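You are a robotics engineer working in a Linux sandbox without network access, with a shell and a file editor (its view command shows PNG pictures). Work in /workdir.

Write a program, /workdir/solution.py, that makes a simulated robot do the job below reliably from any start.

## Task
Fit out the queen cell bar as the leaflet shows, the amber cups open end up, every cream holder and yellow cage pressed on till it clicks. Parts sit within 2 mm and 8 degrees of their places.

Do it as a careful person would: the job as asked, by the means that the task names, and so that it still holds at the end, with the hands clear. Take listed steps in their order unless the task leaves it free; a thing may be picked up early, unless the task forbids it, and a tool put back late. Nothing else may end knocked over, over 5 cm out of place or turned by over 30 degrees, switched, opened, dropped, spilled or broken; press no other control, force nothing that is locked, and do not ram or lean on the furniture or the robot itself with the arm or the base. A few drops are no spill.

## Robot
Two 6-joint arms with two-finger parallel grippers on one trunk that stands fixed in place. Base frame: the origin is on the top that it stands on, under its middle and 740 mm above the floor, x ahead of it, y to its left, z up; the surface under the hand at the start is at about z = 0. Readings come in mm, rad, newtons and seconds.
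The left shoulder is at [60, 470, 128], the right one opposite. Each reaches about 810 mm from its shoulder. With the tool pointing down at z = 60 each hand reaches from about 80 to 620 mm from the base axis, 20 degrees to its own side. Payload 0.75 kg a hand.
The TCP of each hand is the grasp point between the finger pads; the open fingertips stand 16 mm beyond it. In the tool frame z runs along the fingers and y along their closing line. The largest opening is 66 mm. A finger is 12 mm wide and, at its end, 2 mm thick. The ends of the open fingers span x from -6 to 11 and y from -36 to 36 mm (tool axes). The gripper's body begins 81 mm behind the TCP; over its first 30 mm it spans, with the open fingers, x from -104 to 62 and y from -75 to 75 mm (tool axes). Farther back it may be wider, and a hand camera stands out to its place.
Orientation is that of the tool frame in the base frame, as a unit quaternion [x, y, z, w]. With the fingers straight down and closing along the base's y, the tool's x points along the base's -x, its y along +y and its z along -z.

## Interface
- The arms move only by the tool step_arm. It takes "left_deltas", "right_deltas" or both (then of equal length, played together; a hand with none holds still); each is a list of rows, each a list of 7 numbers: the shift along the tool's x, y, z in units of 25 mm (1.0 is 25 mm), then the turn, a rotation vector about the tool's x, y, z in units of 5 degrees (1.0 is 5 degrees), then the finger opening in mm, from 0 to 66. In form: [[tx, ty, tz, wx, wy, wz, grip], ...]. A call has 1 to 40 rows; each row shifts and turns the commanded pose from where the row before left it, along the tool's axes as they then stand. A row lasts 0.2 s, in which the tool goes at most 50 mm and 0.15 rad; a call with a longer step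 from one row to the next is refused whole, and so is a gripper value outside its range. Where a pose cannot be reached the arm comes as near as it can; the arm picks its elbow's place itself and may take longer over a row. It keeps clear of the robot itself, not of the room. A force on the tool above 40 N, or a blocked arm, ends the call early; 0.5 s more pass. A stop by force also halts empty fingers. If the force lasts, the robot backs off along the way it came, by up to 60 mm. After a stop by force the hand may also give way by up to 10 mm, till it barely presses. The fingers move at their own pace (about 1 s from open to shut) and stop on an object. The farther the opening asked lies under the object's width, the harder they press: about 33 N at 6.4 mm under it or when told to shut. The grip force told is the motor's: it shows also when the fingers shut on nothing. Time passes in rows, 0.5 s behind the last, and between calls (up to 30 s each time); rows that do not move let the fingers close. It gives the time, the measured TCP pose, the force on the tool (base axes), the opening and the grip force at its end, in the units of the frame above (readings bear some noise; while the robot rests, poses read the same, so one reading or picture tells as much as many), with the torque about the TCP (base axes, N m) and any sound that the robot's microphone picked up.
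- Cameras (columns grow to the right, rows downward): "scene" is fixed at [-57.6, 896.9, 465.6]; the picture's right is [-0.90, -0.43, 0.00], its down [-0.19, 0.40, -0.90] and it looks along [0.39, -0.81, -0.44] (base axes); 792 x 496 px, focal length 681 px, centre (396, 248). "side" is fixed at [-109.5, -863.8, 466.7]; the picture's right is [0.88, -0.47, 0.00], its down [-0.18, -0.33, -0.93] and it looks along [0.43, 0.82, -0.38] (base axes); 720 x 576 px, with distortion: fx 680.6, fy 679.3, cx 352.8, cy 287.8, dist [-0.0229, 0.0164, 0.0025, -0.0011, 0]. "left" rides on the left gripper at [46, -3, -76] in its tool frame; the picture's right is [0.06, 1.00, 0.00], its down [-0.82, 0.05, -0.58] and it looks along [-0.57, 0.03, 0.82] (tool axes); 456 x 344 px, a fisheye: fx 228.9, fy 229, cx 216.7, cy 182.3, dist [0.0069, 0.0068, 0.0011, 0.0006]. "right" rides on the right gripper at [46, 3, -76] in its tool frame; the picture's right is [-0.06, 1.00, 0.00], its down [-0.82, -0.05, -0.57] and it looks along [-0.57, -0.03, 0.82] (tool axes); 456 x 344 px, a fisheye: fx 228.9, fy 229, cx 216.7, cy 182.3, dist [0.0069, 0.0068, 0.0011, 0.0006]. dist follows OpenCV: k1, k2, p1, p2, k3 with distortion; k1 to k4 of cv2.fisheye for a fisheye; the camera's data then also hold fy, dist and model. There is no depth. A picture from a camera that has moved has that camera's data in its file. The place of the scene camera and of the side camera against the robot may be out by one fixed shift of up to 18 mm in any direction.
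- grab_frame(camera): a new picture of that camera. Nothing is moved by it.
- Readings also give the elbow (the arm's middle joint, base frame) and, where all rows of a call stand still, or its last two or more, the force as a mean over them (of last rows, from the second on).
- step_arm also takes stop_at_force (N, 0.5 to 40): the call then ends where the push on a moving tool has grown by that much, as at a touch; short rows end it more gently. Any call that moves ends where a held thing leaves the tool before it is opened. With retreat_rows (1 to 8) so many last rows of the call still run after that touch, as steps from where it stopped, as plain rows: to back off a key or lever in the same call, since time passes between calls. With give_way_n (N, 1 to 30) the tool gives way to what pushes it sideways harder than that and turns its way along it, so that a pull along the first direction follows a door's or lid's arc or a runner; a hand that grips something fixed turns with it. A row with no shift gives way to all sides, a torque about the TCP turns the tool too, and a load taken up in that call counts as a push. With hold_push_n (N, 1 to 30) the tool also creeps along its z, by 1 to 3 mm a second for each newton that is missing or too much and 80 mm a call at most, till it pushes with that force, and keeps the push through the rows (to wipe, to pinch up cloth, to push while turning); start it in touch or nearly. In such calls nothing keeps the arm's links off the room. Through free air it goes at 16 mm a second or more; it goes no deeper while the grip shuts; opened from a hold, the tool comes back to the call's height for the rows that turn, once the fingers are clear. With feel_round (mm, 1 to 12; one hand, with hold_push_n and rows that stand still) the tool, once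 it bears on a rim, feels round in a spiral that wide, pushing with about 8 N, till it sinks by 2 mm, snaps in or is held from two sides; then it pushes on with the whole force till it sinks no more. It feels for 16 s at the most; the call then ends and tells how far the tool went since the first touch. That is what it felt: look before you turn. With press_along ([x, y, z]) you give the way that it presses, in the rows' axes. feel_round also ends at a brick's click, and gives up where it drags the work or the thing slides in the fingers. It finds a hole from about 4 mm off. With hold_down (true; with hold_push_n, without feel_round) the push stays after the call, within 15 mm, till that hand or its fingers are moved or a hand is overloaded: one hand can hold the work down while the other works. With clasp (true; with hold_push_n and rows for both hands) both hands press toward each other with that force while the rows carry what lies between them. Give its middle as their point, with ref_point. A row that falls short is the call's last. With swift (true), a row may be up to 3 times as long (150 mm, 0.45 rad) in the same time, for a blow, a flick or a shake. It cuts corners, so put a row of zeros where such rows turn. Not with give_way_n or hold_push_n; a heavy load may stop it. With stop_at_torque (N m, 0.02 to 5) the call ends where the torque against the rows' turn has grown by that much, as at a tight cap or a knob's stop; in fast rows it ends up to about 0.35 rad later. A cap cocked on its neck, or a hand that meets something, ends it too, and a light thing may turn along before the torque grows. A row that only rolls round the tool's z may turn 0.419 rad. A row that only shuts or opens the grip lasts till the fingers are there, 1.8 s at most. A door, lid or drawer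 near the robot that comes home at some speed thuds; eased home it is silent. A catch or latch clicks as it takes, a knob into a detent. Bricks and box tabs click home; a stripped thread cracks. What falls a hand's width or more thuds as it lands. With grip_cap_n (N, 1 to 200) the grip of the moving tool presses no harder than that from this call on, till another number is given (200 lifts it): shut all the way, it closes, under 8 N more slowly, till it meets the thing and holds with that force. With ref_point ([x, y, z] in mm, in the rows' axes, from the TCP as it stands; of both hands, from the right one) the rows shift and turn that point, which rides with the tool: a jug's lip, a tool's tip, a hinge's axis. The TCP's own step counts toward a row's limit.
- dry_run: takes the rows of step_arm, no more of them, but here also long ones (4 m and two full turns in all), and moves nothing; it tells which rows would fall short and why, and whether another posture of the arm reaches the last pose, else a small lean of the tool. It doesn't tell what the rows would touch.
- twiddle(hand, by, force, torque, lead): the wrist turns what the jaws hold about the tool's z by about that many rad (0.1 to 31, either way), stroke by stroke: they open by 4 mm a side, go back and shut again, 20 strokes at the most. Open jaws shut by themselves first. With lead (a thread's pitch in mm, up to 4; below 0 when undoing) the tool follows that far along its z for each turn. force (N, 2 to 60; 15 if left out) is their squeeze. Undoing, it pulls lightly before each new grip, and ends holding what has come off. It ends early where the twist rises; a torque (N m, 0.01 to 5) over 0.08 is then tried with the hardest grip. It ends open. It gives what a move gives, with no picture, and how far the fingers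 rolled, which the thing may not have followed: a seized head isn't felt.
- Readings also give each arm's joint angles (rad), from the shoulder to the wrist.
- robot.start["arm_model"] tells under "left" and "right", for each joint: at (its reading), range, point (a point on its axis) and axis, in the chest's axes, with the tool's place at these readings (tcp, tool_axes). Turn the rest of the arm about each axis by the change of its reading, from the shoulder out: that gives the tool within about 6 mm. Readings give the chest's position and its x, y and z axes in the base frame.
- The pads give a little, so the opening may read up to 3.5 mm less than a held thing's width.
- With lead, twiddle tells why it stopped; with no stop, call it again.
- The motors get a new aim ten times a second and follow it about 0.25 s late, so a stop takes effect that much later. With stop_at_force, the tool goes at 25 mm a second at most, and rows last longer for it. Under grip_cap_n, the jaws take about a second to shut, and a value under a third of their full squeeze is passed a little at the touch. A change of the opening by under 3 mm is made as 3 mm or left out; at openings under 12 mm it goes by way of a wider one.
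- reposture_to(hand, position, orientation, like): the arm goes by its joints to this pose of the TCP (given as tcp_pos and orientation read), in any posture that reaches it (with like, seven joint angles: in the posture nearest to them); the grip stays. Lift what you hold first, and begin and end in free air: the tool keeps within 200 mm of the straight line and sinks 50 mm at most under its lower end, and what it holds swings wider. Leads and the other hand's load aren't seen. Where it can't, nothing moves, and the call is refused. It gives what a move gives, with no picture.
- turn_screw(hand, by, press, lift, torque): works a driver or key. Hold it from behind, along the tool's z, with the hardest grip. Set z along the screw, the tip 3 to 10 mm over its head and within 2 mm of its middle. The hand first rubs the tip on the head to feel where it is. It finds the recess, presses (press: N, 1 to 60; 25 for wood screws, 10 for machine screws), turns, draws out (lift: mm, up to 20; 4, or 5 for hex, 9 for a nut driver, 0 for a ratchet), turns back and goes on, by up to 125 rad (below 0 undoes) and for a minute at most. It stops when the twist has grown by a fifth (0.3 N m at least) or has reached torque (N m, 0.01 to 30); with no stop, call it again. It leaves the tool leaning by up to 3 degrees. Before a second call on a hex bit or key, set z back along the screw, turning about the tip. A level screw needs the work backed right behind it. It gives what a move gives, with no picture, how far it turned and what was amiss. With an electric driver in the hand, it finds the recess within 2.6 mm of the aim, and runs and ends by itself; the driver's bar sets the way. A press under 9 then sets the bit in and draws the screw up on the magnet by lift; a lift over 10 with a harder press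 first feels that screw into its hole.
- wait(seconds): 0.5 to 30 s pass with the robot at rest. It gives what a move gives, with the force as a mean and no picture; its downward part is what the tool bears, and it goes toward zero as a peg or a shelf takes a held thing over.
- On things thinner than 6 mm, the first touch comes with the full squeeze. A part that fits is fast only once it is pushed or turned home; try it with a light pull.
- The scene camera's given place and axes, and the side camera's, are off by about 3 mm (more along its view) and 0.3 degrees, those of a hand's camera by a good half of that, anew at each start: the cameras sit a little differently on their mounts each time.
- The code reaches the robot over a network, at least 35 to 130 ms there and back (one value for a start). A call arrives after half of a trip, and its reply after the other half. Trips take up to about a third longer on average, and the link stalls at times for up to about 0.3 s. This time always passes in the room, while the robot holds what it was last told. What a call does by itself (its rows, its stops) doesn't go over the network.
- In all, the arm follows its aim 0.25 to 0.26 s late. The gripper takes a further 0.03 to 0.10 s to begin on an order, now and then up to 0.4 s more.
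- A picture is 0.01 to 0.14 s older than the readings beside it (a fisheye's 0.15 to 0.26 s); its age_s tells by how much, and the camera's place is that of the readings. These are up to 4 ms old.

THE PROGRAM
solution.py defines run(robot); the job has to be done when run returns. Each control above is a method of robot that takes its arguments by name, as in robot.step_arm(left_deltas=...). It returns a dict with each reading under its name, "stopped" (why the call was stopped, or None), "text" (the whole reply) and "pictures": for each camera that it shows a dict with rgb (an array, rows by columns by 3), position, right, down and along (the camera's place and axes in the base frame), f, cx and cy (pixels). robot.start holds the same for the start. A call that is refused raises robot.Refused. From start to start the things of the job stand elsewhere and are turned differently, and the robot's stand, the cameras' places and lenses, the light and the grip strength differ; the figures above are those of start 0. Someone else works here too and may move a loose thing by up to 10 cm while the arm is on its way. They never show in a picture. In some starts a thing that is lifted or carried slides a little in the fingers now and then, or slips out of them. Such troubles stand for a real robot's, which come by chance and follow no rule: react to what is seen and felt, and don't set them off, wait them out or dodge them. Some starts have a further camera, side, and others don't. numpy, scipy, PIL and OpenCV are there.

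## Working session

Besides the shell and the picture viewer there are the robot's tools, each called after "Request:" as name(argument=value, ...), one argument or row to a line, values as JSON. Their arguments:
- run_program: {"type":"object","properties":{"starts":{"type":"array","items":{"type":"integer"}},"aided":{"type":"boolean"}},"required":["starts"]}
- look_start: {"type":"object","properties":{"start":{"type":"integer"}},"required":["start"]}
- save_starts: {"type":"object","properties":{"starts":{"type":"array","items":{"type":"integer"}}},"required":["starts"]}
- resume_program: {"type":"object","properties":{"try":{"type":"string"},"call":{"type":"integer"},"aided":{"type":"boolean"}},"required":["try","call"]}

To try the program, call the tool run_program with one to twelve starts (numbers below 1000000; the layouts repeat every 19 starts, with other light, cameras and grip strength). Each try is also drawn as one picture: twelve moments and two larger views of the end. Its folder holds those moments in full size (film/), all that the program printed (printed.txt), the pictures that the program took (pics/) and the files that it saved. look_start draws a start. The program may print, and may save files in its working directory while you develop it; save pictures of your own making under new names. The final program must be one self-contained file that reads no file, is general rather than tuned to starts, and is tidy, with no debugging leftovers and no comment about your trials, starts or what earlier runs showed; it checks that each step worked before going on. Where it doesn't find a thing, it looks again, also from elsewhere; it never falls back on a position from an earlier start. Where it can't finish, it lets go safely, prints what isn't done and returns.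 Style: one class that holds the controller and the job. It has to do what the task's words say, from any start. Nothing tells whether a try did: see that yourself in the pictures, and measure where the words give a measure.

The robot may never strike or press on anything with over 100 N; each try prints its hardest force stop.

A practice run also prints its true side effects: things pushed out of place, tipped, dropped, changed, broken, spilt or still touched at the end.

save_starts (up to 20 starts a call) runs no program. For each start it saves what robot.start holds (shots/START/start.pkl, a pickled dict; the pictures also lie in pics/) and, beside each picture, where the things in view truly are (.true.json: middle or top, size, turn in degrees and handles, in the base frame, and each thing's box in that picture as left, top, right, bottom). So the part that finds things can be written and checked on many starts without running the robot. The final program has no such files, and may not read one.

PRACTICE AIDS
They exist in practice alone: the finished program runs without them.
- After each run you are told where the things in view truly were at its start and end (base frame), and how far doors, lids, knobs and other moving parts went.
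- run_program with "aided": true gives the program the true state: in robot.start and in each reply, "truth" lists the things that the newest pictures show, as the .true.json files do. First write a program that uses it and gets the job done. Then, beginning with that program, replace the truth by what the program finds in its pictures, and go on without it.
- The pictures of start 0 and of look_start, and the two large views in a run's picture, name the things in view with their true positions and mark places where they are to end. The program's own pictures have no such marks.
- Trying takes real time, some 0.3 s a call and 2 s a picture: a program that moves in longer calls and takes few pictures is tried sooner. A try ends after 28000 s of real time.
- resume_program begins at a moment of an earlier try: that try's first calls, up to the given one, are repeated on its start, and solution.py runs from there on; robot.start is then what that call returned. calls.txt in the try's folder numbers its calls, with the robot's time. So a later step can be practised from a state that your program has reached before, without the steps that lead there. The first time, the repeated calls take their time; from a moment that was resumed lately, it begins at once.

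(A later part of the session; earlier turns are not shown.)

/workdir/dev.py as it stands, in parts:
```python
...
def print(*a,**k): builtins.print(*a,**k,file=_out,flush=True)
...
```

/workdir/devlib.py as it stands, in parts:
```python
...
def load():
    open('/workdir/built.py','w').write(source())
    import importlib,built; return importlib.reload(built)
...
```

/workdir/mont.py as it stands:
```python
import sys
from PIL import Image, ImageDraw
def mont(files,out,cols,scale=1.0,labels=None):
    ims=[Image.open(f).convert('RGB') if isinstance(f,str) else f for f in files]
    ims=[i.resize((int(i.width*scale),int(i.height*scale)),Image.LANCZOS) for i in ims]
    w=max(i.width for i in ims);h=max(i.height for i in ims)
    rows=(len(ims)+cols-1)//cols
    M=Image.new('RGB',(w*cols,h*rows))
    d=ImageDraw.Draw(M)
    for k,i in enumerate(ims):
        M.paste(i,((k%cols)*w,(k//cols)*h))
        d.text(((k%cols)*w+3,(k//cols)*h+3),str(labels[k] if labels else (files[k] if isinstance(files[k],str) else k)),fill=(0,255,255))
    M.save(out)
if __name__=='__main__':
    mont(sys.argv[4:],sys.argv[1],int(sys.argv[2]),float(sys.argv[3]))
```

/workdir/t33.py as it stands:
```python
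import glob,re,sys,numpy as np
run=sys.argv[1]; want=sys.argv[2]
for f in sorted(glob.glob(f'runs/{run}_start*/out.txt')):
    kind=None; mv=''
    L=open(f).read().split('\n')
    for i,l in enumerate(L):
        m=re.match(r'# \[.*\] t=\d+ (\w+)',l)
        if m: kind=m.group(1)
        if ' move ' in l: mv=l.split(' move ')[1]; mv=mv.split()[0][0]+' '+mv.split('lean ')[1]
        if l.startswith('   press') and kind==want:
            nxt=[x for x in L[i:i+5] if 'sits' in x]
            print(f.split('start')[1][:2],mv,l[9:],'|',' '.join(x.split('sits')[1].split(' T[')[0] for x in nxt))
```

```bash
cd /workdir && python3 t33.py 028 holder | cut -c1-290 | sed 's/tilt 0 //'
```

```text
20 l 0 -> S75 h-180 c0.5 -1:-0.4,1.5,4.6/0 0:-0.2,1.3,4.6/3 3:-0.3,1.2,4.4/6 6:-0.6,1.3,3.8/9 9:-0.5,1.4,2.3/9 12:-0.5,1.4,1.2/14 15:-0.8,1.4,-1.2/16! 18:-1.3,1.3,-1.9/22 99:-1.2,1.6,-1.6/-4 |  True [-0.8  0.2 -0.8] t3 sc 604
20 l 0 -> S25 h-180 c0.7 -1:-0.1,-0.2,7.1/2 0:0.7,-0.2,5.7/1 3:0.7,-0.2,5.6/4 6:0.6,-0.2,5.5/7 9:0.8,-0.3,5.2/10 12:0.6,1.0,1.2/12 15:0.5,1.2,0.6/18 18:0.3,1.2,0.2/22 21:0.2,1.4,-0.9/24 24:-1.1,1.6,-4.4/24! 99:-0.9,1.6,-4.1/4 |  True [-0.8  0.  -0.6] t2 sc 585
20 r 0 -> S-25 h-180 c0.3 -1:-0.7,-0.1,6.7/-0 0:-0.5,-0.3,4.4/7 3:-0.5,-0.3,4.4/5 6:-0.4,-0.3,4.3/8 9:-0.4,-0.3,4.0/10 12:-0.3,-0.4,2.0/13 15:-1.1,-0.4,-1.2/18! 18:-1.2,-0.4,-1.3/22 99:-1.3,-0.4,-1.1/4 |  True [-0.3 -0.1 -0.1] t1 sc 674
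20 r 0 -> S-75 h0 c0.3 -1:-0.1,0.2,7.2/-1 0:-0.4,-0.1,7.0/0 3:-0.1,0.1,6.5/3 6:-0.5,-0.0,4.7/4 9:-0.2,0.0,3.0/9 12:-0.3,-0.2,2.2/12 15:0.5,-0.2,-0.7/13! 18:0.7,-0.2,-0.9/17 99:0.6,-0.2,-0.7/-2 |  True [-0.  -0.3  0.8] t7 sc 666
23 l 0 -> S75 h0 c0.3 -1:-0.0,-0.2,7.0/2 0:-0.4,0.7,6.1/0 3:0.2,-0.1,5.3/3 6:0.6,-0.0,4.1/6 9:0.3,-0.1,3.1/11 12:0.3,0.0,1.9/12 15:0.5,-0.1,-1.2/15! 18:1.1,-0.2,-1.8/21 99:0.9,-0.2,-1.8/3 |  True [0.2 0.1 0.3] t5 sc 552
23 l 0 -> S25 h0 c0.8 -1:0.5,0.3,7.8/-2 0:0.9,0.3,7.9/-0 3:0.5,0.1,7.7/2 6:0.7,-0.2,4.6/3 9:0.7,-0.1,3.3/7 12:0.8,-0.2,1.2/10 15:0.9,-0.3,0.6/14 18:1.4,-0.4,-2.1/16! 21:1.5,-0.3,-2.2/18 99:1.3,-0.5,-2.1/-1 |  True [0.2 0.1 0.7] t5 sc 537
23 l 0 -> S-25 h-180 c0.7 -1:0.1,-0.2,5.6/0 0:0.1,-0.2,5.4/2 3:0.1,-0.3,4.5/0 6:0.2,-0.3,3.6/5 9:0.2,-0.3,3.4/9 12:0.2,-0.2,2.4/6 15:0.2,-0.3,1.3/15 18:-0.3,-0.4,-1.3/17! 21:-0.4,-0.4,-1.8/22 99:-0.6,-0.4,-1.6/4 |  True [-0.8 -0.1 -0.9] t3 sc 513
23 r 0 -> S-75 h-180 c0.3 -1:0.1,-0.4,5.8/3 0:0.1,-0.5,5.3/2 3:-1.1,-0.0,4.0/4 6:-1.0,-0.2,3.3/7 9:-1.0,-0.1,1.7/10 12:-1.2,-0.4,0.8/16 15:-1.7,-0.1,-2.0/16! 18:-1.9,-0.1,-2.3/23 99:-1.9,-0.2,-2.2/-0 |  True [-0.4 -0.1 -0.6] t3 sc 455
24 l 0 -> S75 h0 c0.4 -1:-0.4,0.2,7.9/-2 0:0.1,0.5,7.7/-1 3:0.2,-0.1,6.4/1 6:1.3,0.5,3.3/4 9:1.3,0.3,2.3/8 12:1.2,0.5,1.3/11 15:1.4,0.5,-2.3/13! 18:1.3,0.5,-2.2/15 99:1.3,0.5,-2.1/-0 |  True [-0.4  0.1  1.3] t8 sc 596
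24 r 0 -> S25 h0 c0.5 -1:0.2,-0.3,6.9/1 0:0.7,-0.0,5.8/0 3:0.7,-0.1,4.7/2 6:0.7,-0.3,4.1/5 9:0.7,-0.1,3.6/8 12:0.6,-0.1,1.9/12 15:0.7,-0.1,1.4/15 18:0.6,-0.0,-1.4/16! 21:0.6,-0.0,-1.5/19 99:0.7,-0.1,-1.4/2 |  True [0.2 0.  0.7] t3 sc 762
24 r 0 -> S-25 h-180 c0.5 -1:-0.0,0.5,6.7/2 0:0.2,-0.2,5.4/0 3:-0.2,0.7,4.4/4 6:-0.8,0.6,3.1/8 9:-0.8,0.7,2.1/12 12:-1.0,0.7,-0.8/12! 15:-1.7,0.8,-1.7/20 99:-1.7,0.8,-1.7/1 |  True [-0.4  0.  -0.5] t1 sc 695
24 r 0 -> S-75 h0 c0.4 -1:0.4,-0.3,5.4/2 0:0.5,-0.0,4.6/2 3:0.5,-0.2,4.1/6 6:0.5,-0.4,2.7/8 9:0.5,-0.2,1.9/14 12:0.7,-0.3,-1.5/13! 15:0.7,-0.3,-1.5/18 99:0.8,-0.3,-1.5/2 |  True [0.4 0.1 0.3] t2 sc 658
25 l 0 -> S75 h0 c2.6 -1:-0.0,0.1,4.5/0 0:0.2,0.0,3.4/3 3:0.1,0.2,3.7/-1 6:0.0,0.0,1.5/4 9:-0.0,0.1,0.6/11 12:0.3,0.2,-0.1/12 15:0.3,0.2,-0.1/14 18:1.0,0.1,-3.3/18! 21:1.0,0.1,-3.4/22 99:1.0,0.0,-3.2/5 |  True [ 0.4  0.1 -0.7] t2 sc 336
25 r 0 -> S25 h0 c0.4 -1:0.8,-0.1,5.7/2 0:0.8,-0.0,5.5/4 3:0.8,-0.1,4.8/5 6:0.8,0.0,3.7/9 9:0.9,0.1,3.3/11 12:1.2,0.0,1.5/13 15:1.3,-0.2,-0.6/13! 18:1.3,-0.1,-1.4/18 99:1.4,-0.2,-1.4/-2 |  True [ 0.3  0.  -0. ] t4 sc 703
25 r 0 -> S-25 h0 c0.3 -1:-0.0,-0.5,6.6/-3 0:1.0,-0.1,6.5/0 3:0.6,-0.1,5.3/1 6:0.8,-0.3,3.0/5 9:0.7,-0.3,1.8/9 12:0.6,-0.4,0.3/13 15:0.6,-0.4,-0.0/15 18:1.6,-0.3,-2.8/16! 21:1.8,-0.2,-3.2/23 99:1.9,-0.2,-3.2/-3 |  True [ 0.3 -0.  -0.1] t3 sc 674
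25 r 0 -> S-75 h-180 c0.5 -1:-0.9,0.3,5.1/4 0:-1.0,0.3,5.0/4 3:-0.9,0.3,4.8/6 6:-1.1,0.2,4.1/8 9:-1.1,0.2,3.8/10 12:-1.1,0.2,3.1/8 15:-1.2,0.2,1.6/13 18:-1.1,0.3,-0.7/13! 21:-1.5,0.2,-1.7/24 99:-1.4,0.2,-1.7/2 |  True [-0.6 -0.  -0.9] t3 sc 630
26 l 0 -> S75 h0 c0.5 -1:-0.3,-0.7,5.5/0 0:-1.2,-0.3,5.0/0 3:-1.5,0.6,3.4/6 6:-1.4,0.3,3.4/4 9:-1.4,0.1,3.4/9 12:-2.7,-0.0,1.1/9 15:-3.1,0.2,-1.2/13 18:-3.0,0.1,-1.3/21 21:-3.0,0.2,-1.3/18 24:-2.8,-0.1,-4.0/24 27:-2.7,-0.1,-4.2/25 99:-3.2,1.4,-3.0/-2 | 
26 r 0 -> S-25 h-180 c0.1 -1:0.6,0.8,7.9/9 0:0.6,0.8,7.9/8 3:0.8,0.6,6.8/10 6:0.8,0.6,6.8/10 9:0.8,0.6,6.8/11 12:0.6,0.5,6.4/14 15:0.5,0.6,3.5/16! 18:0.6,0.6,3.4/22 99:0.5,0.7,3.4/3 |  True [-0.7  0.  -0.9] t3 sc 590
26 l 0 -> S75 h-180 c0.9 -1:-0.1,-0.1,7.3/-1 0:0.8,-1.8,7.2/0 3:-0.3,0.1,5.4/1 6:-0.6,-0.8,3.1/6 9:-0.6,-0.8,2.7/7 12:-0.7,-0.8,2.4/8 15:-0.8,-0.9,0.2/12 18:-1.0,-0.7,-0.6/15 21:-1.7,-0.7,-3.1/17! 24:-1.8,-0.9,-4.8/23 99:-1.8,-1.0,-5.0/4 |  True [-0.8  0.  -0.7] t3 sc 534
26 r 0 -> S25 h-180 c0.3 -1:0.3,0.1,8.3/-1 0:0.7,0.7,8.2/1 3:-0.5,1.0,6.7/2 6:-0.4,1.0,6.0/3 9:-0.4,1.0,4.6/7 12:-0.4,1.1,3.1/12 15:-0.4,1.0,2.6/12 18:-0.6,1.3,-0.6/15! 21:-0.7,1.3,-1.0/21 99:-0.8,1.4,-0.9/0 |  True [-0.1  0.1 -0.3] t2 sc 661
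26 r 0 -> S-75 h-180 c0.2 -1:-1.2,0.6,6.6/-1 0:0.8,1.3,6.4/-1 3:0.0,-0.1,4.5/0 6:-0.2,-0.3,4.1/4 9:-1.1,0.9,2.5/7 12:-1.2,0.8,0.8/11 15:-1.2,0.8,-0.1/14 18:-1.7,0.9,-2.8/16! 21:-1.8,0.9,-3.3/22 99:-1.9,1.0,-3.2/-1 |  True [-0.9 -0.  -0.9] t3 sc 589
27 l 0 -> S75 h-180 c3.4 -1:0.0,-0.0,6.2/-1 0:-0.4,0.8,4.5/0 3:-0.9,2.1,4.4/2 6:-1.0,1.9,4.3/6 9:-1.0,1.8,4.3/12 12:-0.8,1.8,3.9/14 15:0.1,0.7,0.1/14 18:-1.2,-0.3,-0.3/16 21:-1.5,-0.4,-0.6/18 24:-1.5,-0.3,-1.2/23 27:-3.7,-0.5,-5.8/25! 99:-3.3,-0.3,-5.7/0 |  True [-0.6 -0.1 -0.5] t5 
27 r 0 -> S25 h0 c0.4 -1:-0.7,-0.8,6.0/1 0:0.4,-0.2,5.5/3 3:0.6,-0.7,4.3/5 6:0.4,-0.4,3.3/10 9:0.4,-0.4,1.8/12 12:0.6,-0.5,0.9/13 15:1.0,-0.6,-1.7/13! 18:1.0,-0.6,-1.9/22 99:1.2,-0.8,-1.6/-1 |  True [ 0.7 -0.1 -0.5] t4 sc 563
27 r 0 -> S-25 h0 c0.8 -1:0.4,0.8,7.5/-2 0:0.1,0.2,7.5/-1 3:0.0,-1.0,7.8/1 6:0.0,-1.0,7.7/2 9:0.2,-1.3,5.7/1 12:0.6,-0.7,3.3/6 15:0.6,-0.5,1.7/11 18:0.5,-0.5,-0.0/16 21:0.8,-0.5,-2.1/16! 24:1.2,-0.3,-2.8/20 99:1.5,-0.6,-2.5/-3 |  True [0.1 0.  0.3] t7 sc 585
27 r 0 -> S-75 h0 c0.5 -1:0.2,0.1,5.7/0 0:0.9,-0.3,5.1/0 3:0.9,-0.3,3.5/3 6:0.9,-0.2,2.8/8 9:1.1,-0.1,1.8/9 12:0.7,-0.3,0.1/13 15:0.7,-0.2,-2.3/14! 18:0.7,-0.2,-2.3/20 99:0.9,-0.4,-2.2/1 |  True [ 0.6 -0.  -0.9] t2 sc 579
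28 l 0 -> S75 h0 c0.4 -1:-0.0,0.6,7.0/-3 0:-0.2,-1.0,7.2/0 3:1.0,-0.6,6.7/1 6:1.1,-0.3,4.6/2 9:0.9,-0.2,2.9/10 12:0.7,-0.0,1.3/12 15:0.9,-0.1,-1.6/13! 18:0.9,-0.1,-2.0/18 99:1.2,-0.0,-2.0/-0 |  True [0.  0.  0.5] t3 sc 577
28 l 0 -> S25 h0 c0.6 -1:0.5,0.2,5.3/0 0:0.3,-0.1,4.9/2 3:0.5,0.0,3.4/6 6:0.4,0.1,3.2/7 9:0.4,-0.2,1.8/10 12:0.2,-0.2,0.9/13 15:0.4,-0.1,-1.2/12! 18:0.6,-0.3,-6.2/16 99:0.8,-0.2,-6.1/-1 |  True [ 0.2 -0.2  0.2] t5 sc 602
28 l 0 -> S-25 h-180 c0.5 -1:0.1,-0.1,7.0/0 0:-0.0,1.0,5.5/-0 3:0.3,0.4,5.4/2 6:-0.8,-0.1,3.9/-1 9:-0.8,-0.2,3.1/8 12:-0.8,-0.1,2.0/9 15:-1.7,-0.4,-1.8/14! 18:-1.8,-0.3,-1.9/16 99:-1.6,-0.3,-1.8/2 |  True [-0.5 -0.2 -0.9] t5 sc 502
28 r 0 -> S-75 h-180 c0.4 -1:-0.7,-0.2,6.5/2 0:-0.2,0.5,6.2/1 3:0.3,-0.4,4.8/1 6:-0.1,-1.0,3.1/6 9:-0.8,0.3,2.1/8 12:-0.6,0.3,0.5/10 15:-0.7,0.4,-0.4/16 18:-0.9,0.4,-3.3/15! 21:-0.5,0.3,-5.0/19 99:-0.9,0.5,-5.2/-5 |  True [-0.6 -0.2 -0.8] t2 sc 548
31 l 0 -> S75 h-180 c0.6 -1:-0.7,1.0,5.9/5 0:-0.7,1.0,5.9/6 3:-0.6,0.9,5.8/8 6:-0.7,1.1,4.3/10 9:-1.0,1.2,2.0/14 12:-0.7,1.1,-0.8/13! 15:-0.8,1.2,-1.0/20 99:-0.8,1.2,-0.9/2 |  True [-0.7 -0.  -0.2] t2 sc 578
31 l 0 -> S25 h-180 c0.9 -1:-0.0,0.8,6.5/1 0:-0.0,0.6,6.5/6 3:0.1,0.6,6.3/10 6:0.2,0.8,4.5/11 9:0.2,0.8,4.2/13 12:-0.2,0.8,2.0/14 15:-0.4,0.7,-0.9/19! 18:-0.4,0.7,-0.9/21 99:-0.4,0.7,-0.9/3 |  True [-0.8 -0.2 -1. ] t5 sc 482
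31 r 0 -> S-25 h-180 c0.4 -1:-0.4,0.2,7.0/3 0:0.4,0.7,6.4/1 3:-0.4,-0.7,4.8/4 6:-0.5,-0.5,3.9/8 9:-0.4,-0.8,2.4/10 12:-0.5,-0.7,1.3/14 15:-0.8,-0.5,-1.1/14! 18:-0.9,-0.5,-1.6/17 99:-1.0,-0.6,-1.4/-2 |  True [-0.5  0.2 -0.9] t2 sc 613
31 r 0 -> S-75 h0 c0.3 -1:0.2,-1.2,5.8/-1 0:0.1,-0.7,4.9/0 3:0.8,0.0,4.4/3 6:0.8,-0.2,2.9/5 9:0.7,-0.4,0.6/8 12:0.9,-0.2,0.1/12 15:1.2,-0.1,-2.1/13! 18:1.7,-0.3,-2.9/16 99:1.8,-0.2,-2.9/-1 |  True [ 0.1 -0.1  0.1] t5 sc 606
32 l 0 -> S75 h-180 c0.5 -1:1.8,-2.2,8.6/-2 0:0.5,-1.0,5.5/1 3:0.4,-0.5,5.1/5 6:0.4,-0.6,5.0/6 9:0.2,-0.2,4.4/8 12:0.2,-0.2,4.3/13 15:0.1,1.0,0.2/15 18:-1.1,1.5,-3.2/18! 21:-0.9,1.4,-3.7/24 99:-1.0,1.5,-3.5/-2 |  True [-0.8 -0.1 -0.8] t4 sc 480
32 r 0 -> S25 h0 c0.3 -1:1.1,0.4,7.3/-1 0:0.8,0.5,7.3/0 3:0.2,-0.4,6.6/2 6:0.8,-0.6,4.1/4 9:0.8,-0.2,3.1/11 12:0.9,-0.3,1.3/14 15:1.0,-0.2,-0.6/13! 18:1.5,-0.4,-1.8/16 99:1.5,-0.4,-1.9/-2 |  True [ 0.6  0.1 -0.3] t3 sc 612
32 r 0 -> S-25 h-180 c0.2 -1:-0.2,-0.4,7.8/0 0:0.3,0.3,7.8/-1 3:-0.4,-0.6,5.7/3 6:-0.3,-0.6,4.0/5 9:-0.3,-0.5,2.3/9 12:-0.6,-0.4,1.5/11 15:-0.8,-0.3,-0.6/12! 18:-1.3,-0.1,-1.7/17 99:-1.3,-0.1,-1.8/1 |  True [-0.7  0.1 -1.1] t2 sc 642
32 r 0 -> S-75 h0 c0.4 -1:0.7,-0.2,6.6/1 0:0.8,-0.1,6.5/4 3:0.8,-0.2,5.6/6 6:0.7,-0.2,5.2/7 9:0.6,-0.2,3.8/9 12:0.8,-0.4,2.7/12 15:0.6,-0.1,0.2/12! 18:0.7,-0.1,0.0/19 99:0.7,-0.0,-0.0/2 |  True [ 0.1 -0.1  0.3] t4 sc 601
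35 l 0 -> S75 h0 c0.5 -1:-0.2,0.8,7.7/-1 0:0.8,-0.1,6.8/1 3:0.9,0.1,6.1/4 6:0.8,0.0,4.7/4 9:1.1,-0.0,3.7/9 12:1.0,-0.0,2.1/12 15:0.9,0.0,-1.3/15! 18:0.8,-0.1,-1.5/18 99:0.9,-0.2,-1.6/1 |  True [ 0.2 -0.1  0.3] t2 sc 664
35 l 0 -> S25 h-180 c3.3 -1:-0.8,0.2,6.7/-1 0:-1.0,0.6,6.8/1 3:-1.2,1.4,4.9/-2 6:-1.2,1.4,4.9/1 9:-0.9,-0.8,3.4/4 12:-1.0,-0.7,1.8/10 15:-1.0,-0.7,-2.3/10! 18:-0.9,-0.6,-2.2/14 99:-0.9,-0.8,-2.2/-6 |  True [-0.9  0.2 -0.9] t3 sc 622
35 r 0 -> S-25 h0 c0.4 -1:-0.1,0.2,7.5/3 0:0.0,0.2,6.6/2 3:0.1,0.1,5.1/6 6:0.1,0.2,4.8/7 9:0.3,-0.0,3.7/10 12:0.0,0.1,-0.0/10! 15:0.0,0.2,-0.2/20 99:0.0,0.1,-0.1/-2 |  True [0.5 0.  0.1] t3 sc 769
35 r 0 -> S-75 h0 c0.3 -1:-0.4,-0.2,6.5/2 0:-0.2,0.1,5.7/3 3:-0.3,-0.0,3.9/5 6:-0.3,0.1,2.5/8 9:-0.4,0.3,1.6/13 12:-0.0,0.2,-0.4/11! 15:0.5,0.3,-1.7/15 99:0.5,0.3,-1.6/0 |  True [ 0.6 -0.1 -0.4] t1 sc 773
37 l 0 -> S75 h0 c0.6 -1:-0.3,-0.1,6.4/-2 0:-0.2,-0.3,6.9/1 3:0.4,0.5,7.0/1 6:0.6,0.5,4.7/1 9:0.7,0.4,2.4/7 12:0.8,0.4,1.1/12 15:0.8,0.4,-0.1/15 18:0.7,0.4,-1.9/15! 21:1.1,0.4,-2.8/20 99:1.0,0.4,-2.8/-3 |  True [0.1 0.2 0.5] t3 sc 593
37 l 0 -> S25 h0 c0.6 -1:0.3,0.0,7.7/1 0:1.0,0.3,6.6/0 3:1.0,0.4,6.6/2 6:1.0,0.5,6.0/3 9:0.8,0.5,4.0/7 12:1.0,0.3,2.0/14 15:1.0,0.2,1.9/13 18:1.0,0.5,-0.7/14! 21:1.0,0.5,-0.8/25 99:1.0,0.5,-0.7/0 |  True [-0.   0.1  0.7] t3 sc 647
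37 l 0 -> S-25 h0 c3.2 -1:0.2,0.2,5.7/1 0:0.2,0.3,5.7/-1 3:0.1,0.4,3.2/8 6:0.4,0.2,1.6/12 9:0.2,0.2,1.0/16 12:0.2,0.2,0.9/12 15:0.2,0.2,0.9/10 18:0.2,0.2,0.8/16 21:1.6,0.3,-2.2/18! 24:1.6,0.3,-2.2/20 99:1.5,0.3,-2.0/-7 |  True [0.3 0.1 0.1] t4 sc 600
37 r 0 -> S-75 h0 c0.5 -1:1.0,0.8,8.7/-0 0:0.9,3.2,7.5/-1 3:-0.2,1.9,6.3/0 6:-0.5,1.7,5.2/3 9:1.0,0.1,3.6/7 12:0.8,0.1,1.7/12 15:0.8,0.1,1.4/14 18:0.8,-0.1,-1.6/14! 21:0.8,-0.1,-2.2/22 99:1.0,-0.3,-1.9/-4 |  True [ 0.3 -0.2  0.6] t4 sc 656
38 l 0 -> S75 h0 c0.5 -1:1.0,0.2,6.7/2 0:1.0,0.4,7.0/-1 3:1.0,0.3,6.0/2 6:0.9,0.4,5.3/7 9:0.9,0.2,4.4/9 12:1.0,0.3,2.8/11 15:0.9,0.2,-0.4/14! 18:0.9,0.2,-0.5/18 99:1.0,0.1,-0.5/2 |  True [-0.1 -0.   0.5] t6 sc 448
38 l 0 -> S25 h0 c0.6 -1:-0.6,0.1,6.0/-3 0:-0.7,0.1,5.0/1 3:-0.7,-0.0,4.7/3 6:-0.6,0.1,3.1/9 9:-0.6,0.1,3.0/10 12:-0.3,-0.1,1.8/13 15:-0.3,-0.1,0.8/16 18:0.8,-0.3,-2.4/16! 21:0.9,-0.3,-2.6/20 99:0.9,-0.3,-2.4/-1 |  True [0.1 0.1 0.5] t5 sc 449
38 l 0 -> S-25 h0 c0.5 -1:0.1,-0.1,6.7/1 0:0.6,0.2,6.4/-0 3:0.8,-0.0,4.4/4 6:0.8,0.1,4.1/5 9:0.8,-0.2,2.7/8 12:0.7,-0.2,2.3/11 15:1.3,0.1,-1.3/14! 18:1.2,0.1,-1.3/15 99:1.3,0.1,-1.2/-3 |  True [ 0.1 -0.1  0.6] t6 sc 422
38 r 0 -> S-75 h0 c0.4 -1:0.4,0.2,6.9/-0 0:0.7,0.9,6.8/2 3:-0.9,-0.1,4.5/2 6:0.4,-0.1,2.6/6 9:0.5,-0.0,0.9/10 12:0.6,0.1,-0.3/14 15:1.2,0.0,-2.7/16! 18:1.4,-0.1,-3.1/17 99:1.5,0.1,-3.2/0 |  True [-0.1  0.   0.5] t7 sc 452
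```

```bash
cd /workdir && python3 t33.py 028 cage | cut -c1-290 | sed 's/tilt 0 //'
```

```text
20 r 0 -> S-25 h0 c0.4 -1:0.3,-0.2,5.7/-0 0:-0.0,-0.6,4.0/0 3:0.3,-0.3,1.1/-0 6:0.4,-0.1,0.8/10 9:0.4,0.0,0.7/11 12:0.5,0.1,0.7/12 15:0.3,0.1,0.5/14 18:0.5,-0.1,-0.3/19! 21:0.5,-0.1,-0.4/23 99:0.5,-0.1,0.1/-0 |  True [-0.7  0.   1.7] t1 sc 918
20 r 0 -> S-75 h0 c0.6 -1:0.2,0.2,5.5/-1 0:-1.3,0.2,3.9/2 3:-0.6,-0.6,2.9/4 6:-0.6,-0.8,0.4/9 9:-0.6,-0.7,0.2/14 12:-0.5,-0.6,0.2/12 15:-0.1,-0.6,-0.7/15! 18:-0.2,-0.3,-0.9/23 99:-0.3,-0.3,-0.6/-5 |  True [-1.2  0.1  2.1] t3 sc 952
20 r 0 -> S25 h0 c0.9 -1:0.2,-0.2,6.7/-2 0:0.0,1.8,6.2/1 3:-0.5,-0.6,1.5/3 6:-0.1,-0.2,1.3/5 9:0.3,0.2,1.1/13 12:0.4,0.3,1.0/15 15:0.3,0.3,1.0/14 18:0.5,0.2,-0.2/15! 21:0.4,0.1,-0.2/18 99:0.2,0.1,0.1/-3 |  True [-1.2  0.1  2.6] t2 sc 961
20 l 0 -> S75 h-180 c0.2 -1:-1.3,2.1,4.5/-2 0:-1.1,0.6,3.2/-0 3:-0.9,0.5,3.2/2 6:-0.7,0.4,2.0/1 9:-0.7,0.3,1.9/5 12:-0.8,0.3,1.7/8 15:-0.8,0.2,1.6/13 18:-0.8,0.4,1.5/14 21:-1.0,0.8,0.6/23! 24:-1.0,0.7,0.5/24 99:-1.0,0.9,0.7/-4 |  True [-0.5 -0.4  0.5] t1 sc 1015
23 r 0 -> S-75 h-180 c0.3 -1:0.2,0.8,8.1/-0 0:0.1,0.9,8.1/0 3:-0.1,0.4,7.4/1 6:-0.6,-2.0,3.9/2 9:-0.7,-0.5,0.7/4 12:-0.6,-0.4,0.5/15 15:-0.6,-0.2,0.4/14 18:-0.6,0.0,-0.7/16! 21:-0.6,-0.0,-0.8/22 99:-0.5,0.0,-0.6/2 |  True [0.5 0.  0.9] t1 sc 632
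23 r 0 -> S-25 h-180 c0.3 -1:-0.0,-0.4,7.2/-1 0:1.8,0.3,8.0/0 3:1.2,-0.6,7.7/1 6:0.9,-1.1,5.4/2 9:-0.7,-0.7,1.8/7 12:-0.7,-0.6,1.6/12 15:-0.6,-0.6,1.5/15 18:-0.7,-0.3,0.8/20! 21:-0.6,-0.3,0.7/20 99:-0.6,-0.4,0.8/1 |  True [0.4 0.  0.2] t1 sc 758
23 r 0 -> S25 h-180 c0.6 -1:-0.1,-0.5,5.2/1 0:-0.9,-0.5,2.1/1 3:-1.0,-0.5,1.7/4 6:-0.8,0.3,1.6/9 9:-0.5,-0.0,1.5/12 12:-0.9,-0.5,0.3/15! 15:-1.0,-0.5,0.2/22 99:-0.8,-0.6,0.4/4 |  True [ 0.3 -0.2  0.5] t1 sc 870
23 r 0 -> S75 h0 c0.5 -1:0.0,1.0,7.2/0 0:0.2,2.0,6.5/-0 3:0.8,0.5,3.7/-0 6:-0.3,-0.2,1.6/1 9:-0.2,-0.1,0.9/11 12:-0.3,0.1,0.8/12 15:0.0,0.4,-0.4/16! 18:0.1,0.6,-0.5/24 99:0.2,0.5,-0.3/-0 |  True [-0.1 -0.3  1.1] t2 sc 1034
24 r 0 -> S-75 h0 c0.5 -1:0.1,0.2,7.4/3 0:0.6,0.2,6.2/2 3:-0.3,-0.6,2.8/3 6:-0.3,-0.4,1.0/5 9:-0.3,-0.2,0.8/13 12:-0.1,-0.0,0.7/17 15:-0.0,0.1,-0.4/18! 18:0.6,0.3,-0.5/23 99:0.7,0.2,-0.3/-3 |  True [-0.7  0.   1.3] t1 sc 1059
24 r 0 -> S75 h0 c0.3 -1:1.0,-0.6,6.1/-4 0:1.3,2.6,6.7/2 3:0.3,0.5,2.9/4 6:0.4,0.1,2.0/3 9:-0.0,0.3,0.6/6 12:0.1,0.3,0.5/9 15:0.1,0.4,0.4/14 18:0.1,0.0,-0.6/15! 21:0.2,0.1,-0.6/19 99:0.2,0.1,-0.5/-0 |  True [-1.1  0.2  1.3] t2 sc 1068
24 r 0 -> S-25 h0 c0.4 -1:-1.8,-0.3,5.3/-2 0:-1.0,-0.0,3.0/-1 3:-0.4,0.2,1.9/2 6:-0.1,0.4,1.5/11 9:-0.0,0.4,1.5/12 12:-0.0,0.4,1.4/13 15:-0.5,0.3,0.6/14! 18:-0.3,0.2,0.6/23 99:-0.3,0.3,0.7/3 |  True [-0.7 -0.   1. ] t2 sc 1015
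24 r 0 -> S25 h0 c0.5 -1:0.5,0.1,5.9/1 0:0.8,0.0,4.2/1 3:0.1,0.0,2.2/7 6:0.2,0.0,2.2/7 9:0.5,0.2,2.1/12 12:0.4,0.3,2.0/14 15:0.1,0.3,0.9/16! 18:0.2,0.4,0.8/23 99:0.2,0.3,0.9/1 |  True [-0.9 -0.   1.8] t2 sc 1135
25 r 0 -> S25 h-180 c0.3 -1:0.1,0.5,6.2/2 0:-0.5,-0.8,5.7/0 3:-0.3,-0.3,5.2/2 6:-0.8,-0.1,2.9/4 9:-0.6,0.0,2.7/11 12:-0.8,0.1,2.5/15 15:-0.8,0.1,2.4/16 18:-0.6,0.2,1.3/19! 21:-0.6,0.5,0.5/25 99:-0.6,0.5,0.5/3 |  True [ 0.3 -0.2  0.8] t0 sc 1154
25 r 0 -> S-75 h0 c0.2 -1:0.3,-0.1,5.6/4 0:0.4,-0.1,5.5/5 3:0.4,-0.1,5.5/8 6:0.4,-0.1,5.5/8 9:-0.3,-0.4,5.2/12 12:-0.2,-0.3,5.0/19 15:-0.3,-0.3,4.9/20 18:-0.6,-0.3,4.7/23 21:-0.9,-0.6,4.6/25 24:-3.7,-0.6,2.4/25 27:-2.0,-0.5,-3.3/20! 99:-1.8,-0.4,-3.2/4 |  True [ 0.1  0.1 -0.1] t1 sc
25 r 0 -> S-25 h-180 c0.4 -1:-0.2,0.2,6.0/2 0:-0.6,-0.4,5.4/1 3:-0.3,0.3,3.5/0 6:-0.3,0.1,2.3/10 9:-0.1,0.1,2.2/15 12:-0.1,0.1,2.1/15 15:-0.3,0.6,1.1/18! 18:-0.4,0.4,1.0/21 99:-0.2,0.4,1.1/2 |  True [ 0.4 -0.2  0.1] t0 sc 1132
25 r 0 -> S75 h-180 c0.3 -1:0.1,0.3,6.8/3 0:0.5,0.5,6.5/1 3:0.3,-0.4,5.3/1 6:-0.4,-0.5,1.5/5 9:-0.1,0.0,1.2/14 12:-0.0,0.5,0.3/17! 15:-0.0,0.5,0.3/18 99:-0.1,0.5,0.3/1 |  True [ 0.5 -0.6  1.1] t0 sc 1070
26 r 0 -> S-75 h0 c0.3 -1:-0.0,0.6,8.0/-2 0:-2.6,-2.4,7.7/-1 3:-0.4,0.2,7.6/1 6:-1.4,-0.9,4.6/2 9:-0.3,-1.0,1.6/4 12:-0.3,-0.8,1.1/13 15:-0.2,-0.8,0.9/14 18:-0.2,-0.4,-0.1/17! 21:-0.0,-0.3,-0.5/20 99:-0.1,-0.3,-0.4/-1 |  True [-0.3 -0.1  0.1] t1 sc 906
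26 r 0 -> S-25 h0 c0.4 -1:0.4,1.3,9.2/-2 0:3.0,1.1,6.9/-0 3:1.7,0.9,4.6/2 6:1.7,0.9,4.6/4 9:1.6,0.8,4.5/10 12:1.6,0.7,4.4/14 15:2.2,1.3,4.1/18 18:3.5,0.9,3.8/17 21:3.9,0.9,3.5/19 24:4.1,1.0,3.3/21 27:-0.2,-0.9,-4.9/21! 99:-0.4,-0.8,-4.8/1 |  True [-0.8 -0.1  1.2] t2 sc 927
26 r 0 -> S25 h0 c0.5 -1:0.3,0.3,6.2/-1 0:-0.5,0.9,5.2/2 3:0.0,-1.3,1.2/4 6:0.2,-1.2,1.0/8 9:0.2,-1.1,0.8/13 12:0.0,-1.2,0.7/13 15:0.0,-0.7,-0.2/15! 18:0.2,-0.4,-0.3/19 99:0.1,-0.3,-0.3/5 |  True [-1.1 -0.2  1.5] t2 sc 884
26 r 0 -> S75 h0 c0.7 -1:0.1,0.2,8.5/0 0:0.1,-0.8,8.4/-2 3:-0.7,-0.1,8.2/0 6:-1.1,-0.6,4.6/2 9:-0.9,-0.8,0.1/8 12:-0.8,0.0,-1.2/11! 15:-0.8,-0.0,-1.2/15 99:-0.8,0.1,-1.1/-4 |  True [-1.  -0.4  0.9] t2 sc 938
27 r 0 -> S-25 h0 c0.3 -1:0.2,0.6,6.8/-0 0:-1.1,-0.3,6.7/0 3:-0.4,0.1,5.9/2 6:-1.2,-0.8,3.6/2 9:-0.8,-0.9,0.7/12 12:-0.8,-0.2,-0.6/16! 15:-0.8,-0.2,-0.7/19 99:-0.6,-0.2,-0.4/4 |  True [-0.6 -0.1  0.6] t2 sc 978
27 r 0 -> S25 h0 c0.6 -1:-0.7,0.5,6.8/-1 0:0.2,2.0,5.8/1 3:-0.4,-0.1,3.4/2 6:-0.3,-0.2,1.1/4 9:-0.1,0.1,1.0/11 12:-0.3,-0.0,1.0/10 15:-0.2,-0.0,0.8/13 18:-0.3,0.1,0.7/17 21:-0.3,-0.2,-0.2/20! 24:-0.3,-0.0,-0.5/24 99:-0.1,-0.2,-0.2/-2 |  True [-0.6  0.   1.1] t2 sc 1009
27 r 0 -> S-75 h-180 c0.3 -1:-0.2,-0.3,5.3/-1 0:-1.1,0.2,4.0/2 3:-0.0,0.7,3.9/1 6:-0.3,0.2,3.2/4 9:-0.3,-0.1,1.4/8 12:-0.4,-0.0,1.4/12 15:-0.4,0.0,1.1/14 18:-0.4,-0.0,1.1/16 21:-0.3,0.4,0.2/16! 24:-0.6,0.4,0.1/20 99:-0.3,0.3,0.6/-3 |  True [-0.1 -0.2  0.9] t1 sc 886
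27 r 0 -> S75 h0 c0.5 -1:0.2,0.0,6.3/2 0:1.4,0.8,5.8/0 3:0.3,1.2,5.2/3 6:-0.5,-0.4,1.4/4 9:-0.2,0.0,0.9/14 12:-0.3,0.2,0.9/11 15:-0.3,0.3,0.8/16 18:-0.3,-0.1,-0.4/16! 21:-0.2,0.0,-0.5/22 99:0.2,-0.1,-0.1/2 |  True [-0.7 -0.1  1.6] t2 sc 1023
28 l 0 -> S25 h0 c0.3 -1:-0.1,0.1,8.3/2 0:-0.2,0.6,7.5/-0 3:-0.2,1.6,5.2/-0 6:0.0,0.7,1.7/9 9:-0.2,0.3,1.5/12 12:-0.1,0.3,1.5/12 15:-0.1,0.5,-0.1/15! 18:0.0,-0.2,-0.6/20 99:0.3,-0.0,-0.5/1 |  True [-0.3  0.   1. ] t2 sc 1020
28 r 0 -> S-75 h-180 c0.6 -1:0.2,-0.2,7.7/2 0:-0.7,1.2,7.4/2 3:-0.7,-2.0,4.7/1 6:-0.7,-1.8,4.6/6 9:-0.1,0.2,1.4/6 12:-0.0,0.0,1.3/11 15:-0.0,0.0,1.2/16 18:0.1,0.1,0.3/17! 21:-0.0,0.2,0.1/22 99:-0.4,0.6,-0.0/-1 |  True [-0.6  0.1 -0.7] t0 sc 883
28 r 0 -> S-25 h-180 c0.3 -1:0.2,-0.2,5.7/1 0:0.1,-0.1,5.4/1 3:0.3,-0.5,3.1/1 6:0.5,-0.0,2.9/11 9:0.5,0.0,2.8/14 12:0.5,-0.0,2.7/13 15:-0.4,-0.6,1.3/16! 18:-0.2,-0.7,-1.4/17 99:-0.5,-0.5,-1.5/-1 |  True [-0.6  0.   0.2] t0 sc 1009
28 r 0 -> S75 h-180 c0.6 -1:-0.4,-0.0,6.8/0 0:-1.2,0.1,5.3/3 3:-0.2,-0.3,2.6/6 6:-0.4,0.6,2.4/10 9:-0.2,0.7,2.3/11 12:-0.3,0.7,2.3/15 15:-0.3,0.4,2.2/13 18:0.1,-0.1,1.2/18! 21:0.1,0.2,-1.9/22 99:-0.2,0.5,-2.1/2 |  True [-0.7  0.1  0.9] t1 sc 1068
31 r 0 -> S-75 h0 c0.4 -1:-1.1,0.1,5.7/2 0:0.5,-1.2,4.5/2 3:0.1,-0.7,3.4/3 6:-0.3,-0.1,1.0/6 9:-0.3,0.0,0.9/9 12:-0.2,0.0,0.7/15 15:0.1,0.1,-0.3/16! 18:-0.1,-0.2,-0.4/17 99:-0.0,-0.2,-0.3/1 |  True [-0.3 -0.1  0.8] t1 sc 1049
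31 r 0 -> S-25 h0 c0.6 -1:-0.0,0.6,6.2/-1 0:0.4,1.1,6.4/1 3:0.8,0.4,6.1/2 6:-0.1,-0.3,2.9/3 9:-0.0,-0.3,2.6/6 12:-0.0,-0.2,2.4/11 15:-0.1,-0.3,2.3/15 18:-0.2,-0.3,1.2/16! 21:-0.2,-0.3,1.2/23 99:-0.3,-0.3,1.3/2 |  True [-0.2 -0.2  0.7] t1 sc 1106
31 r 0 -> S25 h0 c0.6 -1:-0.4,0.2,5.9/-1 0:1.5,-0.0,6.0/-0 3:1.9,0.3,5.8/2 6:1.9,-0.8,4.5/4 9:0.8,-0.8,2.2/7 12:0.9,-0.6,2.0/15 15:1.0,-0.6,0.8/15! 18:1.1,-0.6,0.8/16 99:1.0,-0.6,0.9/-0 |  True [-0.1 -0.2  1. ] t1 sc 1119
31 r 0 -> S75 h0 c0.6 -1:-0.4,0.2,7.8/-2 0:0.7,1.7,6.8/1 3:0.4,0.0,2.3/1 6:0.5,0.3,1.7/7 9:0.3,0.3,1.6/9 12:0.4,0.5,1.5/12 15:0.6,0.5,1.4/17 18:0.7,0.2,0.4/16! 21:0.6,0.3,0.3/18 99:0.7,0.2,0.5/4 |  True [-0.7 -0.   2.3] t2 sc 997
32 r 0 -> S-75 h0 c0.4 -1:-0.8,-1.2,6.0/0 0:-0.6,0.5,6.4/1 3:-0.9,0.3,5.0/2 6:-0.8,0.6,3.3/3 9:0.1,-0.6,0.8/9 12:0.0,-0.6,0.5/15 15:-0.1,-0.4,0.0/14! 18:-0.1,-0.4,0.0/20 99:-0.0,-0.4,0.1/-4 |  True [-0.6 -0.   0.1] t2 sc 1049
32 r 0 -> S-25 h-180 c0.4 -1:1.0,1.9,6.3/-1 0:0.4,-0.2,6.4/-1 3:-0.1,-1.7,4.6/1 6:-0.0,-1.2,2.5/8 9:0.0,-1.1,2.4/10 12:-0.1,-1.0,2.4/13 15:0.0,-0.9,2.3/17 18:-0.0,-0.7,1.5/17! 21:0.2,-0.4,1.3/25 99:0.2,-0.5,1.3/-1 |  True [ 0.6 -0.1  0.9] t1 sc 1037
32 r 0 -> S25 h-180 c0.6 -1:0.7,0.4,6.7/-0 0:1.0,0.8,6.2/4 3:0.7,0.5,6.0/5 6:0.5,0.3,5.7/8 9:-0.7,-0.6,3.0/12 12:0.0,-0.3,1.9/16! 15:0.2,-0.2,1.9/20 99:0.3,-0.2,1.8/6 |  True [ 0.3 -0.3  0.6] t1 sc 1115
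32 r 0 -> S75 h-180 c0.6 -1:0.7,1.1,9.3/0 0:-0.5,0.1,8.9/1 3:-0.5,-0.5,5.2/0 6:-0.6,-0.6,2.7/2 9:-0.3,-0.7,1.9/8 12:-0.1,-0.5,0.8/15! 15:-0.2,-0.4,0.8/16 99:-0.1,-0.4,0.8/-2 |  True [ 0.2 -0.2  0.3] t0 sc 1162
35 r 0 -> S-75 h0 c0.5 -1:-0.3,0.2,8.5/4 0:-0.9,-0.8,6.9/0 3:-0.8,-0.9,4.5/3 6:-0.8,-0.7,1.2/4 9:-0.8,-0.6,1.0/9 12:-0.6,-0.5,0.8/14 15:-0.3,-0.1,-0.4/17! 18:0.1,-0.2,-1.1/18 99:0.1,-0.3,-1.0/-1 |  True [-0.3  0.1  1.4] t1 sc 1116
35 r 0 -> S25 h-180 c0.3 -1:-0.2,-0.4,7.5/3 0:0.5,1.4,5.7/3 3:-0.4,-0.5,2.7/5 6:-0.2,0.2,2.5/8 9:-0.2,0.1,2.3/10 12:-0.1,0.4,2.3/14 15:0.0,0.2,0.8/20! 18:-0.0,-0.0,-0.4/18 99:0.0,-0.0,-0.3/2 |  True [ 0.  -0.   0.4] t0 sc 1042
35 r 0 -> S-25 h-180 c0.5 -1:0.3,0.1,8.0/2 0:0.1,-0.1,7.5/1 3:0.0,-0.6,5.8/3 6:-0.5,-0.4,4.0/4 9:-0.7,-0.6,2.1/8 12:-0.6,-0.5,2.0/14 15:-0.5,-0.4,1.9/15 18:-0.4,-0.3,0.8/18! 21:-0.4,-0.1,-0.3/21 99:-0.3,-0.1,-0.1/-4 |  True [ 0.1 -0.1  0. ] t1 sc 1043
35 r 0 -> S75 h-180 c0.6 -1:-0.2,0.1,7.8/1 0:0.2,0.5,7.4/-0 3:0.5,1.8,6.0/2 6:-0.6,0.3,1.7/4 9:-0.5,0.4,1.6/9 12:-0.4,0.6,1.3/17 15:-0.3,0.3,0.3/15! 18:-0.4,0.4,-1.2/20 99:-0.4,0.4,-1.1/-1 |  True [-0.2 -0.5  1.1] t1 sc 1006
37 r 0 -> S-75 h0 c0.2 -1:-0.2,-0.3,7.2/-1 0:1.3,2.5,6.9/-0 3:0.0,1.7,4.9/2 6:-0.5,-0.8,0.1/4 9:0.4,0.2,-0.2/15 12:0.5,0.5,-0.3/16 15:0.5,0.1,-1.1/19! 18:0.7,0.3,-1.1/20 99:1.0,0.0,-0.9/0 |  True [-0.2  0.1  0.9] t2 sc 1043
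37 r 0 -> S-25 h-180 c0.4 -1:0.1,0.2,5.6/2 0:-0.2,-0.1,5.2/1 3:0.1,-0.6,3.6/1 6:0.6,-0.3,1.4/7 9:0.5,-0.4,1.3/9 12:0.4,-0.3,1.3/10 15:0.4,-0.2,1.0/18 18:0.4,0.2,-0.1/20! 21:0.3,0.1,-0.2/24 99:0.5,-0.1,-0.0/-0 |  True [-0.1 -0.1  0.2] t0 sc 1171
37 r 0 -> S25 h-180 c0.6 -1:-0.3,0.0,8.1/-0 0:-1.1,-0.1,8.6/-1 3:-0.7,0.5,7.5/1 6:-1.0,-0.4,4.7/4 9:-0.2,-0.3,2.9/6 12:-0.2,-0.2,1.3/9 15:-0.3,0.3,0.2/15! 18:-0.3,0.4,0.1/17 99:-0.1,0.2,0.4/-4 |  True [-0.4 -0.4  0.5] t0 sc 1125
37 r 0 -> S75 h-180 c0.8 -1:0.8,-0.6,6.3/-1 0:0.8,-0.7,3.4/2 3:0.4,-0.1,1.4/5 6:0.4,-0.1,1.3/7 9:0.4,-0.0,1.2/12 12:0.4,-0.0,1.1/13 15:0.5,0.3,-0.1/18! 18:0.5,0.3,-0.1/20 99:0.7,0.2,-0.0/3 |  True [-0.2 -0.4  0.4] t1 sc 1014
38 r 0 -> S-75 h0 c0.6 -1:-0.0,-0.3,6.5/-0 0:-1.6,-0.8,6.1/-1 3:-1.4,-0.9,3.7/-0 6:-0.9,-0.3,0.7/2 9:-0.8,-0.2,0.5/11 12:-0.7,-0.2,0.5/14 15:-0.8,-0.0,-0.4/16! 18:-0.4,-0.2,-0.6/23 99:-0.4,0.1,-0.6/-4 |  True [-1.  -0.   1.5] t2 sc 1000
38 r 0 -> S-25 h0 c0.5 -1:-0.1,0.4,6.4/2 0:-0.9,-0.6,5.6/1 3:-1.0,-0.7,5.3/1 6:-0.8,-1.5,3.9/5 9:-0.5,-0.6,1.2/7 12:-0.6,0.0,-0.2/16! 15:-0.5,0.4,-0.3/20 99:-0.5,0.7,-0.2/-6 |  True [-1.   0.   1.4] t1 sc 970
38 r 0 -> S25 h0 c1.4 -1:-0.6,0.3,6.7/-0 0:-1.1,0.6,6.6/-3 3:-0.9,-0.2,2.8/2 6:-0.8,-0.2,1.3/4 9:-0.7,-0.2,1.2/11 12:-0.6,-0.2,1.2/11 15:-0.5,-0.2,1.1/14 18:-0.4,-0.3,0.4/16! 21:-0.3,-0.3,0.3/18 99:-0.3,0.0,0.4/-2 |  True [-0.5  0.1  0.9] t1 sc 981
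38 l 0 -> S75 h-180 c0.4 -1:-2.5,0.6,5.8/-1 0:1.2,-0.4,5.3/2 3:1.4,-0.1,5.1/5 6:1.3,-0.2,5.1/5 9:1.2,-0.2,5.0/8 12:1.5,-0.3,4.7/14 15:1.7,-0.4,4.5/18 18:1.8,0.1,4.3/18 21:2.3,-0.2,4.1/20 24:2.8,0.2,3.7/20 27:5.0,1.1,2.0/20 99:-0.8,-0.1,-2.9/-2! | 
```

```bash
cd /workdir && cat > t34.py <<'EOF'
from devlib import *
run=sys.argv[1]; xy=np.array(eval(sys.argv[2]))
L=pickle.load(open(f'runs/{run}/log.pkl','rb')); last=None
for i,v in enumerate(L['views']):
    for t in v['truth']:
        if 'cup' in t['name'] and 'amber' in t['name'] and np.linalg.norm(np.array(t['centre'][:2])-xy)<6:
            k=(tuple(np.round(t['centre'],1)),t['tilt'])
            if k!=last: print(i,v['call'],v['tag'],v['hand'],t['centre'],t['tilt'],v['stacks'].__repr__().count('cage'))
            last=k
print(L['views'][100]['truth'][:3])
EOF
python3 t34.py 028_start20 '(300,75)'; python3 t34.py 028_start25 '(250,-226)' | head -30
```

```text
104 529 measure_held left [300.0, 76.0, 86.0] 1 0
105 542 measure_held left [299.0, 75.0, 61.0] 0 0
106 556 put_on left [301.0, 75.0, 51.0] 0 0
207 1196 put_on left [300.0, 75.0, 53.0] 59 4
[{'name': 'amber cell cup', 'centre': [279.0, 399.0, 12.0], 'size': [12.0, 12.0, 13.0], 'yaw': -100.0, 'tilt': 0, 'foot_top_z': [5.0, 18.0]}, {'name': 'amber cell cup', 'centre': [558.0, 266.0, 7.0], 'size': [12.0, 12.0, 13.0], 'yaw': -80.0, 'tilt': 0, 'foot_top_z': [0.0, 13.0]}, {'name': 'amber cell cup', 'centre': [262.0, 300.0, 12.0], 'size': [12.0, 12.0, 13.0], 'yaw': -100.0, 'tilt': 0, 'foot_top_z': [5.0, 18.0]}]
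131 704 measure_held right [251.0, -224.0, 87.0] 1 0
132 717 measure_held right [247.0, -225.0, 63.0] 1 0
133 723 measure_held right [249.0, -224.0, 63.0] 0 0
134 732 measure_held right [249.0, -225.0, 63.0] 1 0
135 746 put_on right [250.0, -224.0, 53.0] 20 0
140 769 measure_held right [249.0, -227.0, 80.0] 21 0
146 796 measure_held right [249.0, -225.0, 83.0] 1 0
147 803 measure_held right [251.0, -225.0, 60.0] 0 0
148 816 measure_held right [251.0, -226.0, 60.0] 1 0
149 827 put_on right [249.0, -225.0, 52.0] 0 0
195 1089 put_on right [250.0, -226.0, 53.0] 43 2
[{'name': 'amber cell cup', 'centre': [266.0, 254.0, 12.0], 'size': [12.0, 12.0, 13.0], 'yaw': -57.0, 'tilt': 0, 'foot_top_z': [5.0, 18.0]}, {'name': 'amber cell cup', 'centre': [257.0, 197.0, 12.0], 'size': [12.0, 12.0, 13.0], 'yaw': 7.0, 'tilt': 0, 'foot_top_z': [5.0, 18.0]}, {'name': 'amber cell cup', 'centre': [241.0, 145.0, 12.0], 'size': [12.0, 12.0, 13.0], 'yaw': -170.0, 'tilt': 0, 'foot_top_z': [5.0, 18.0]}]
```

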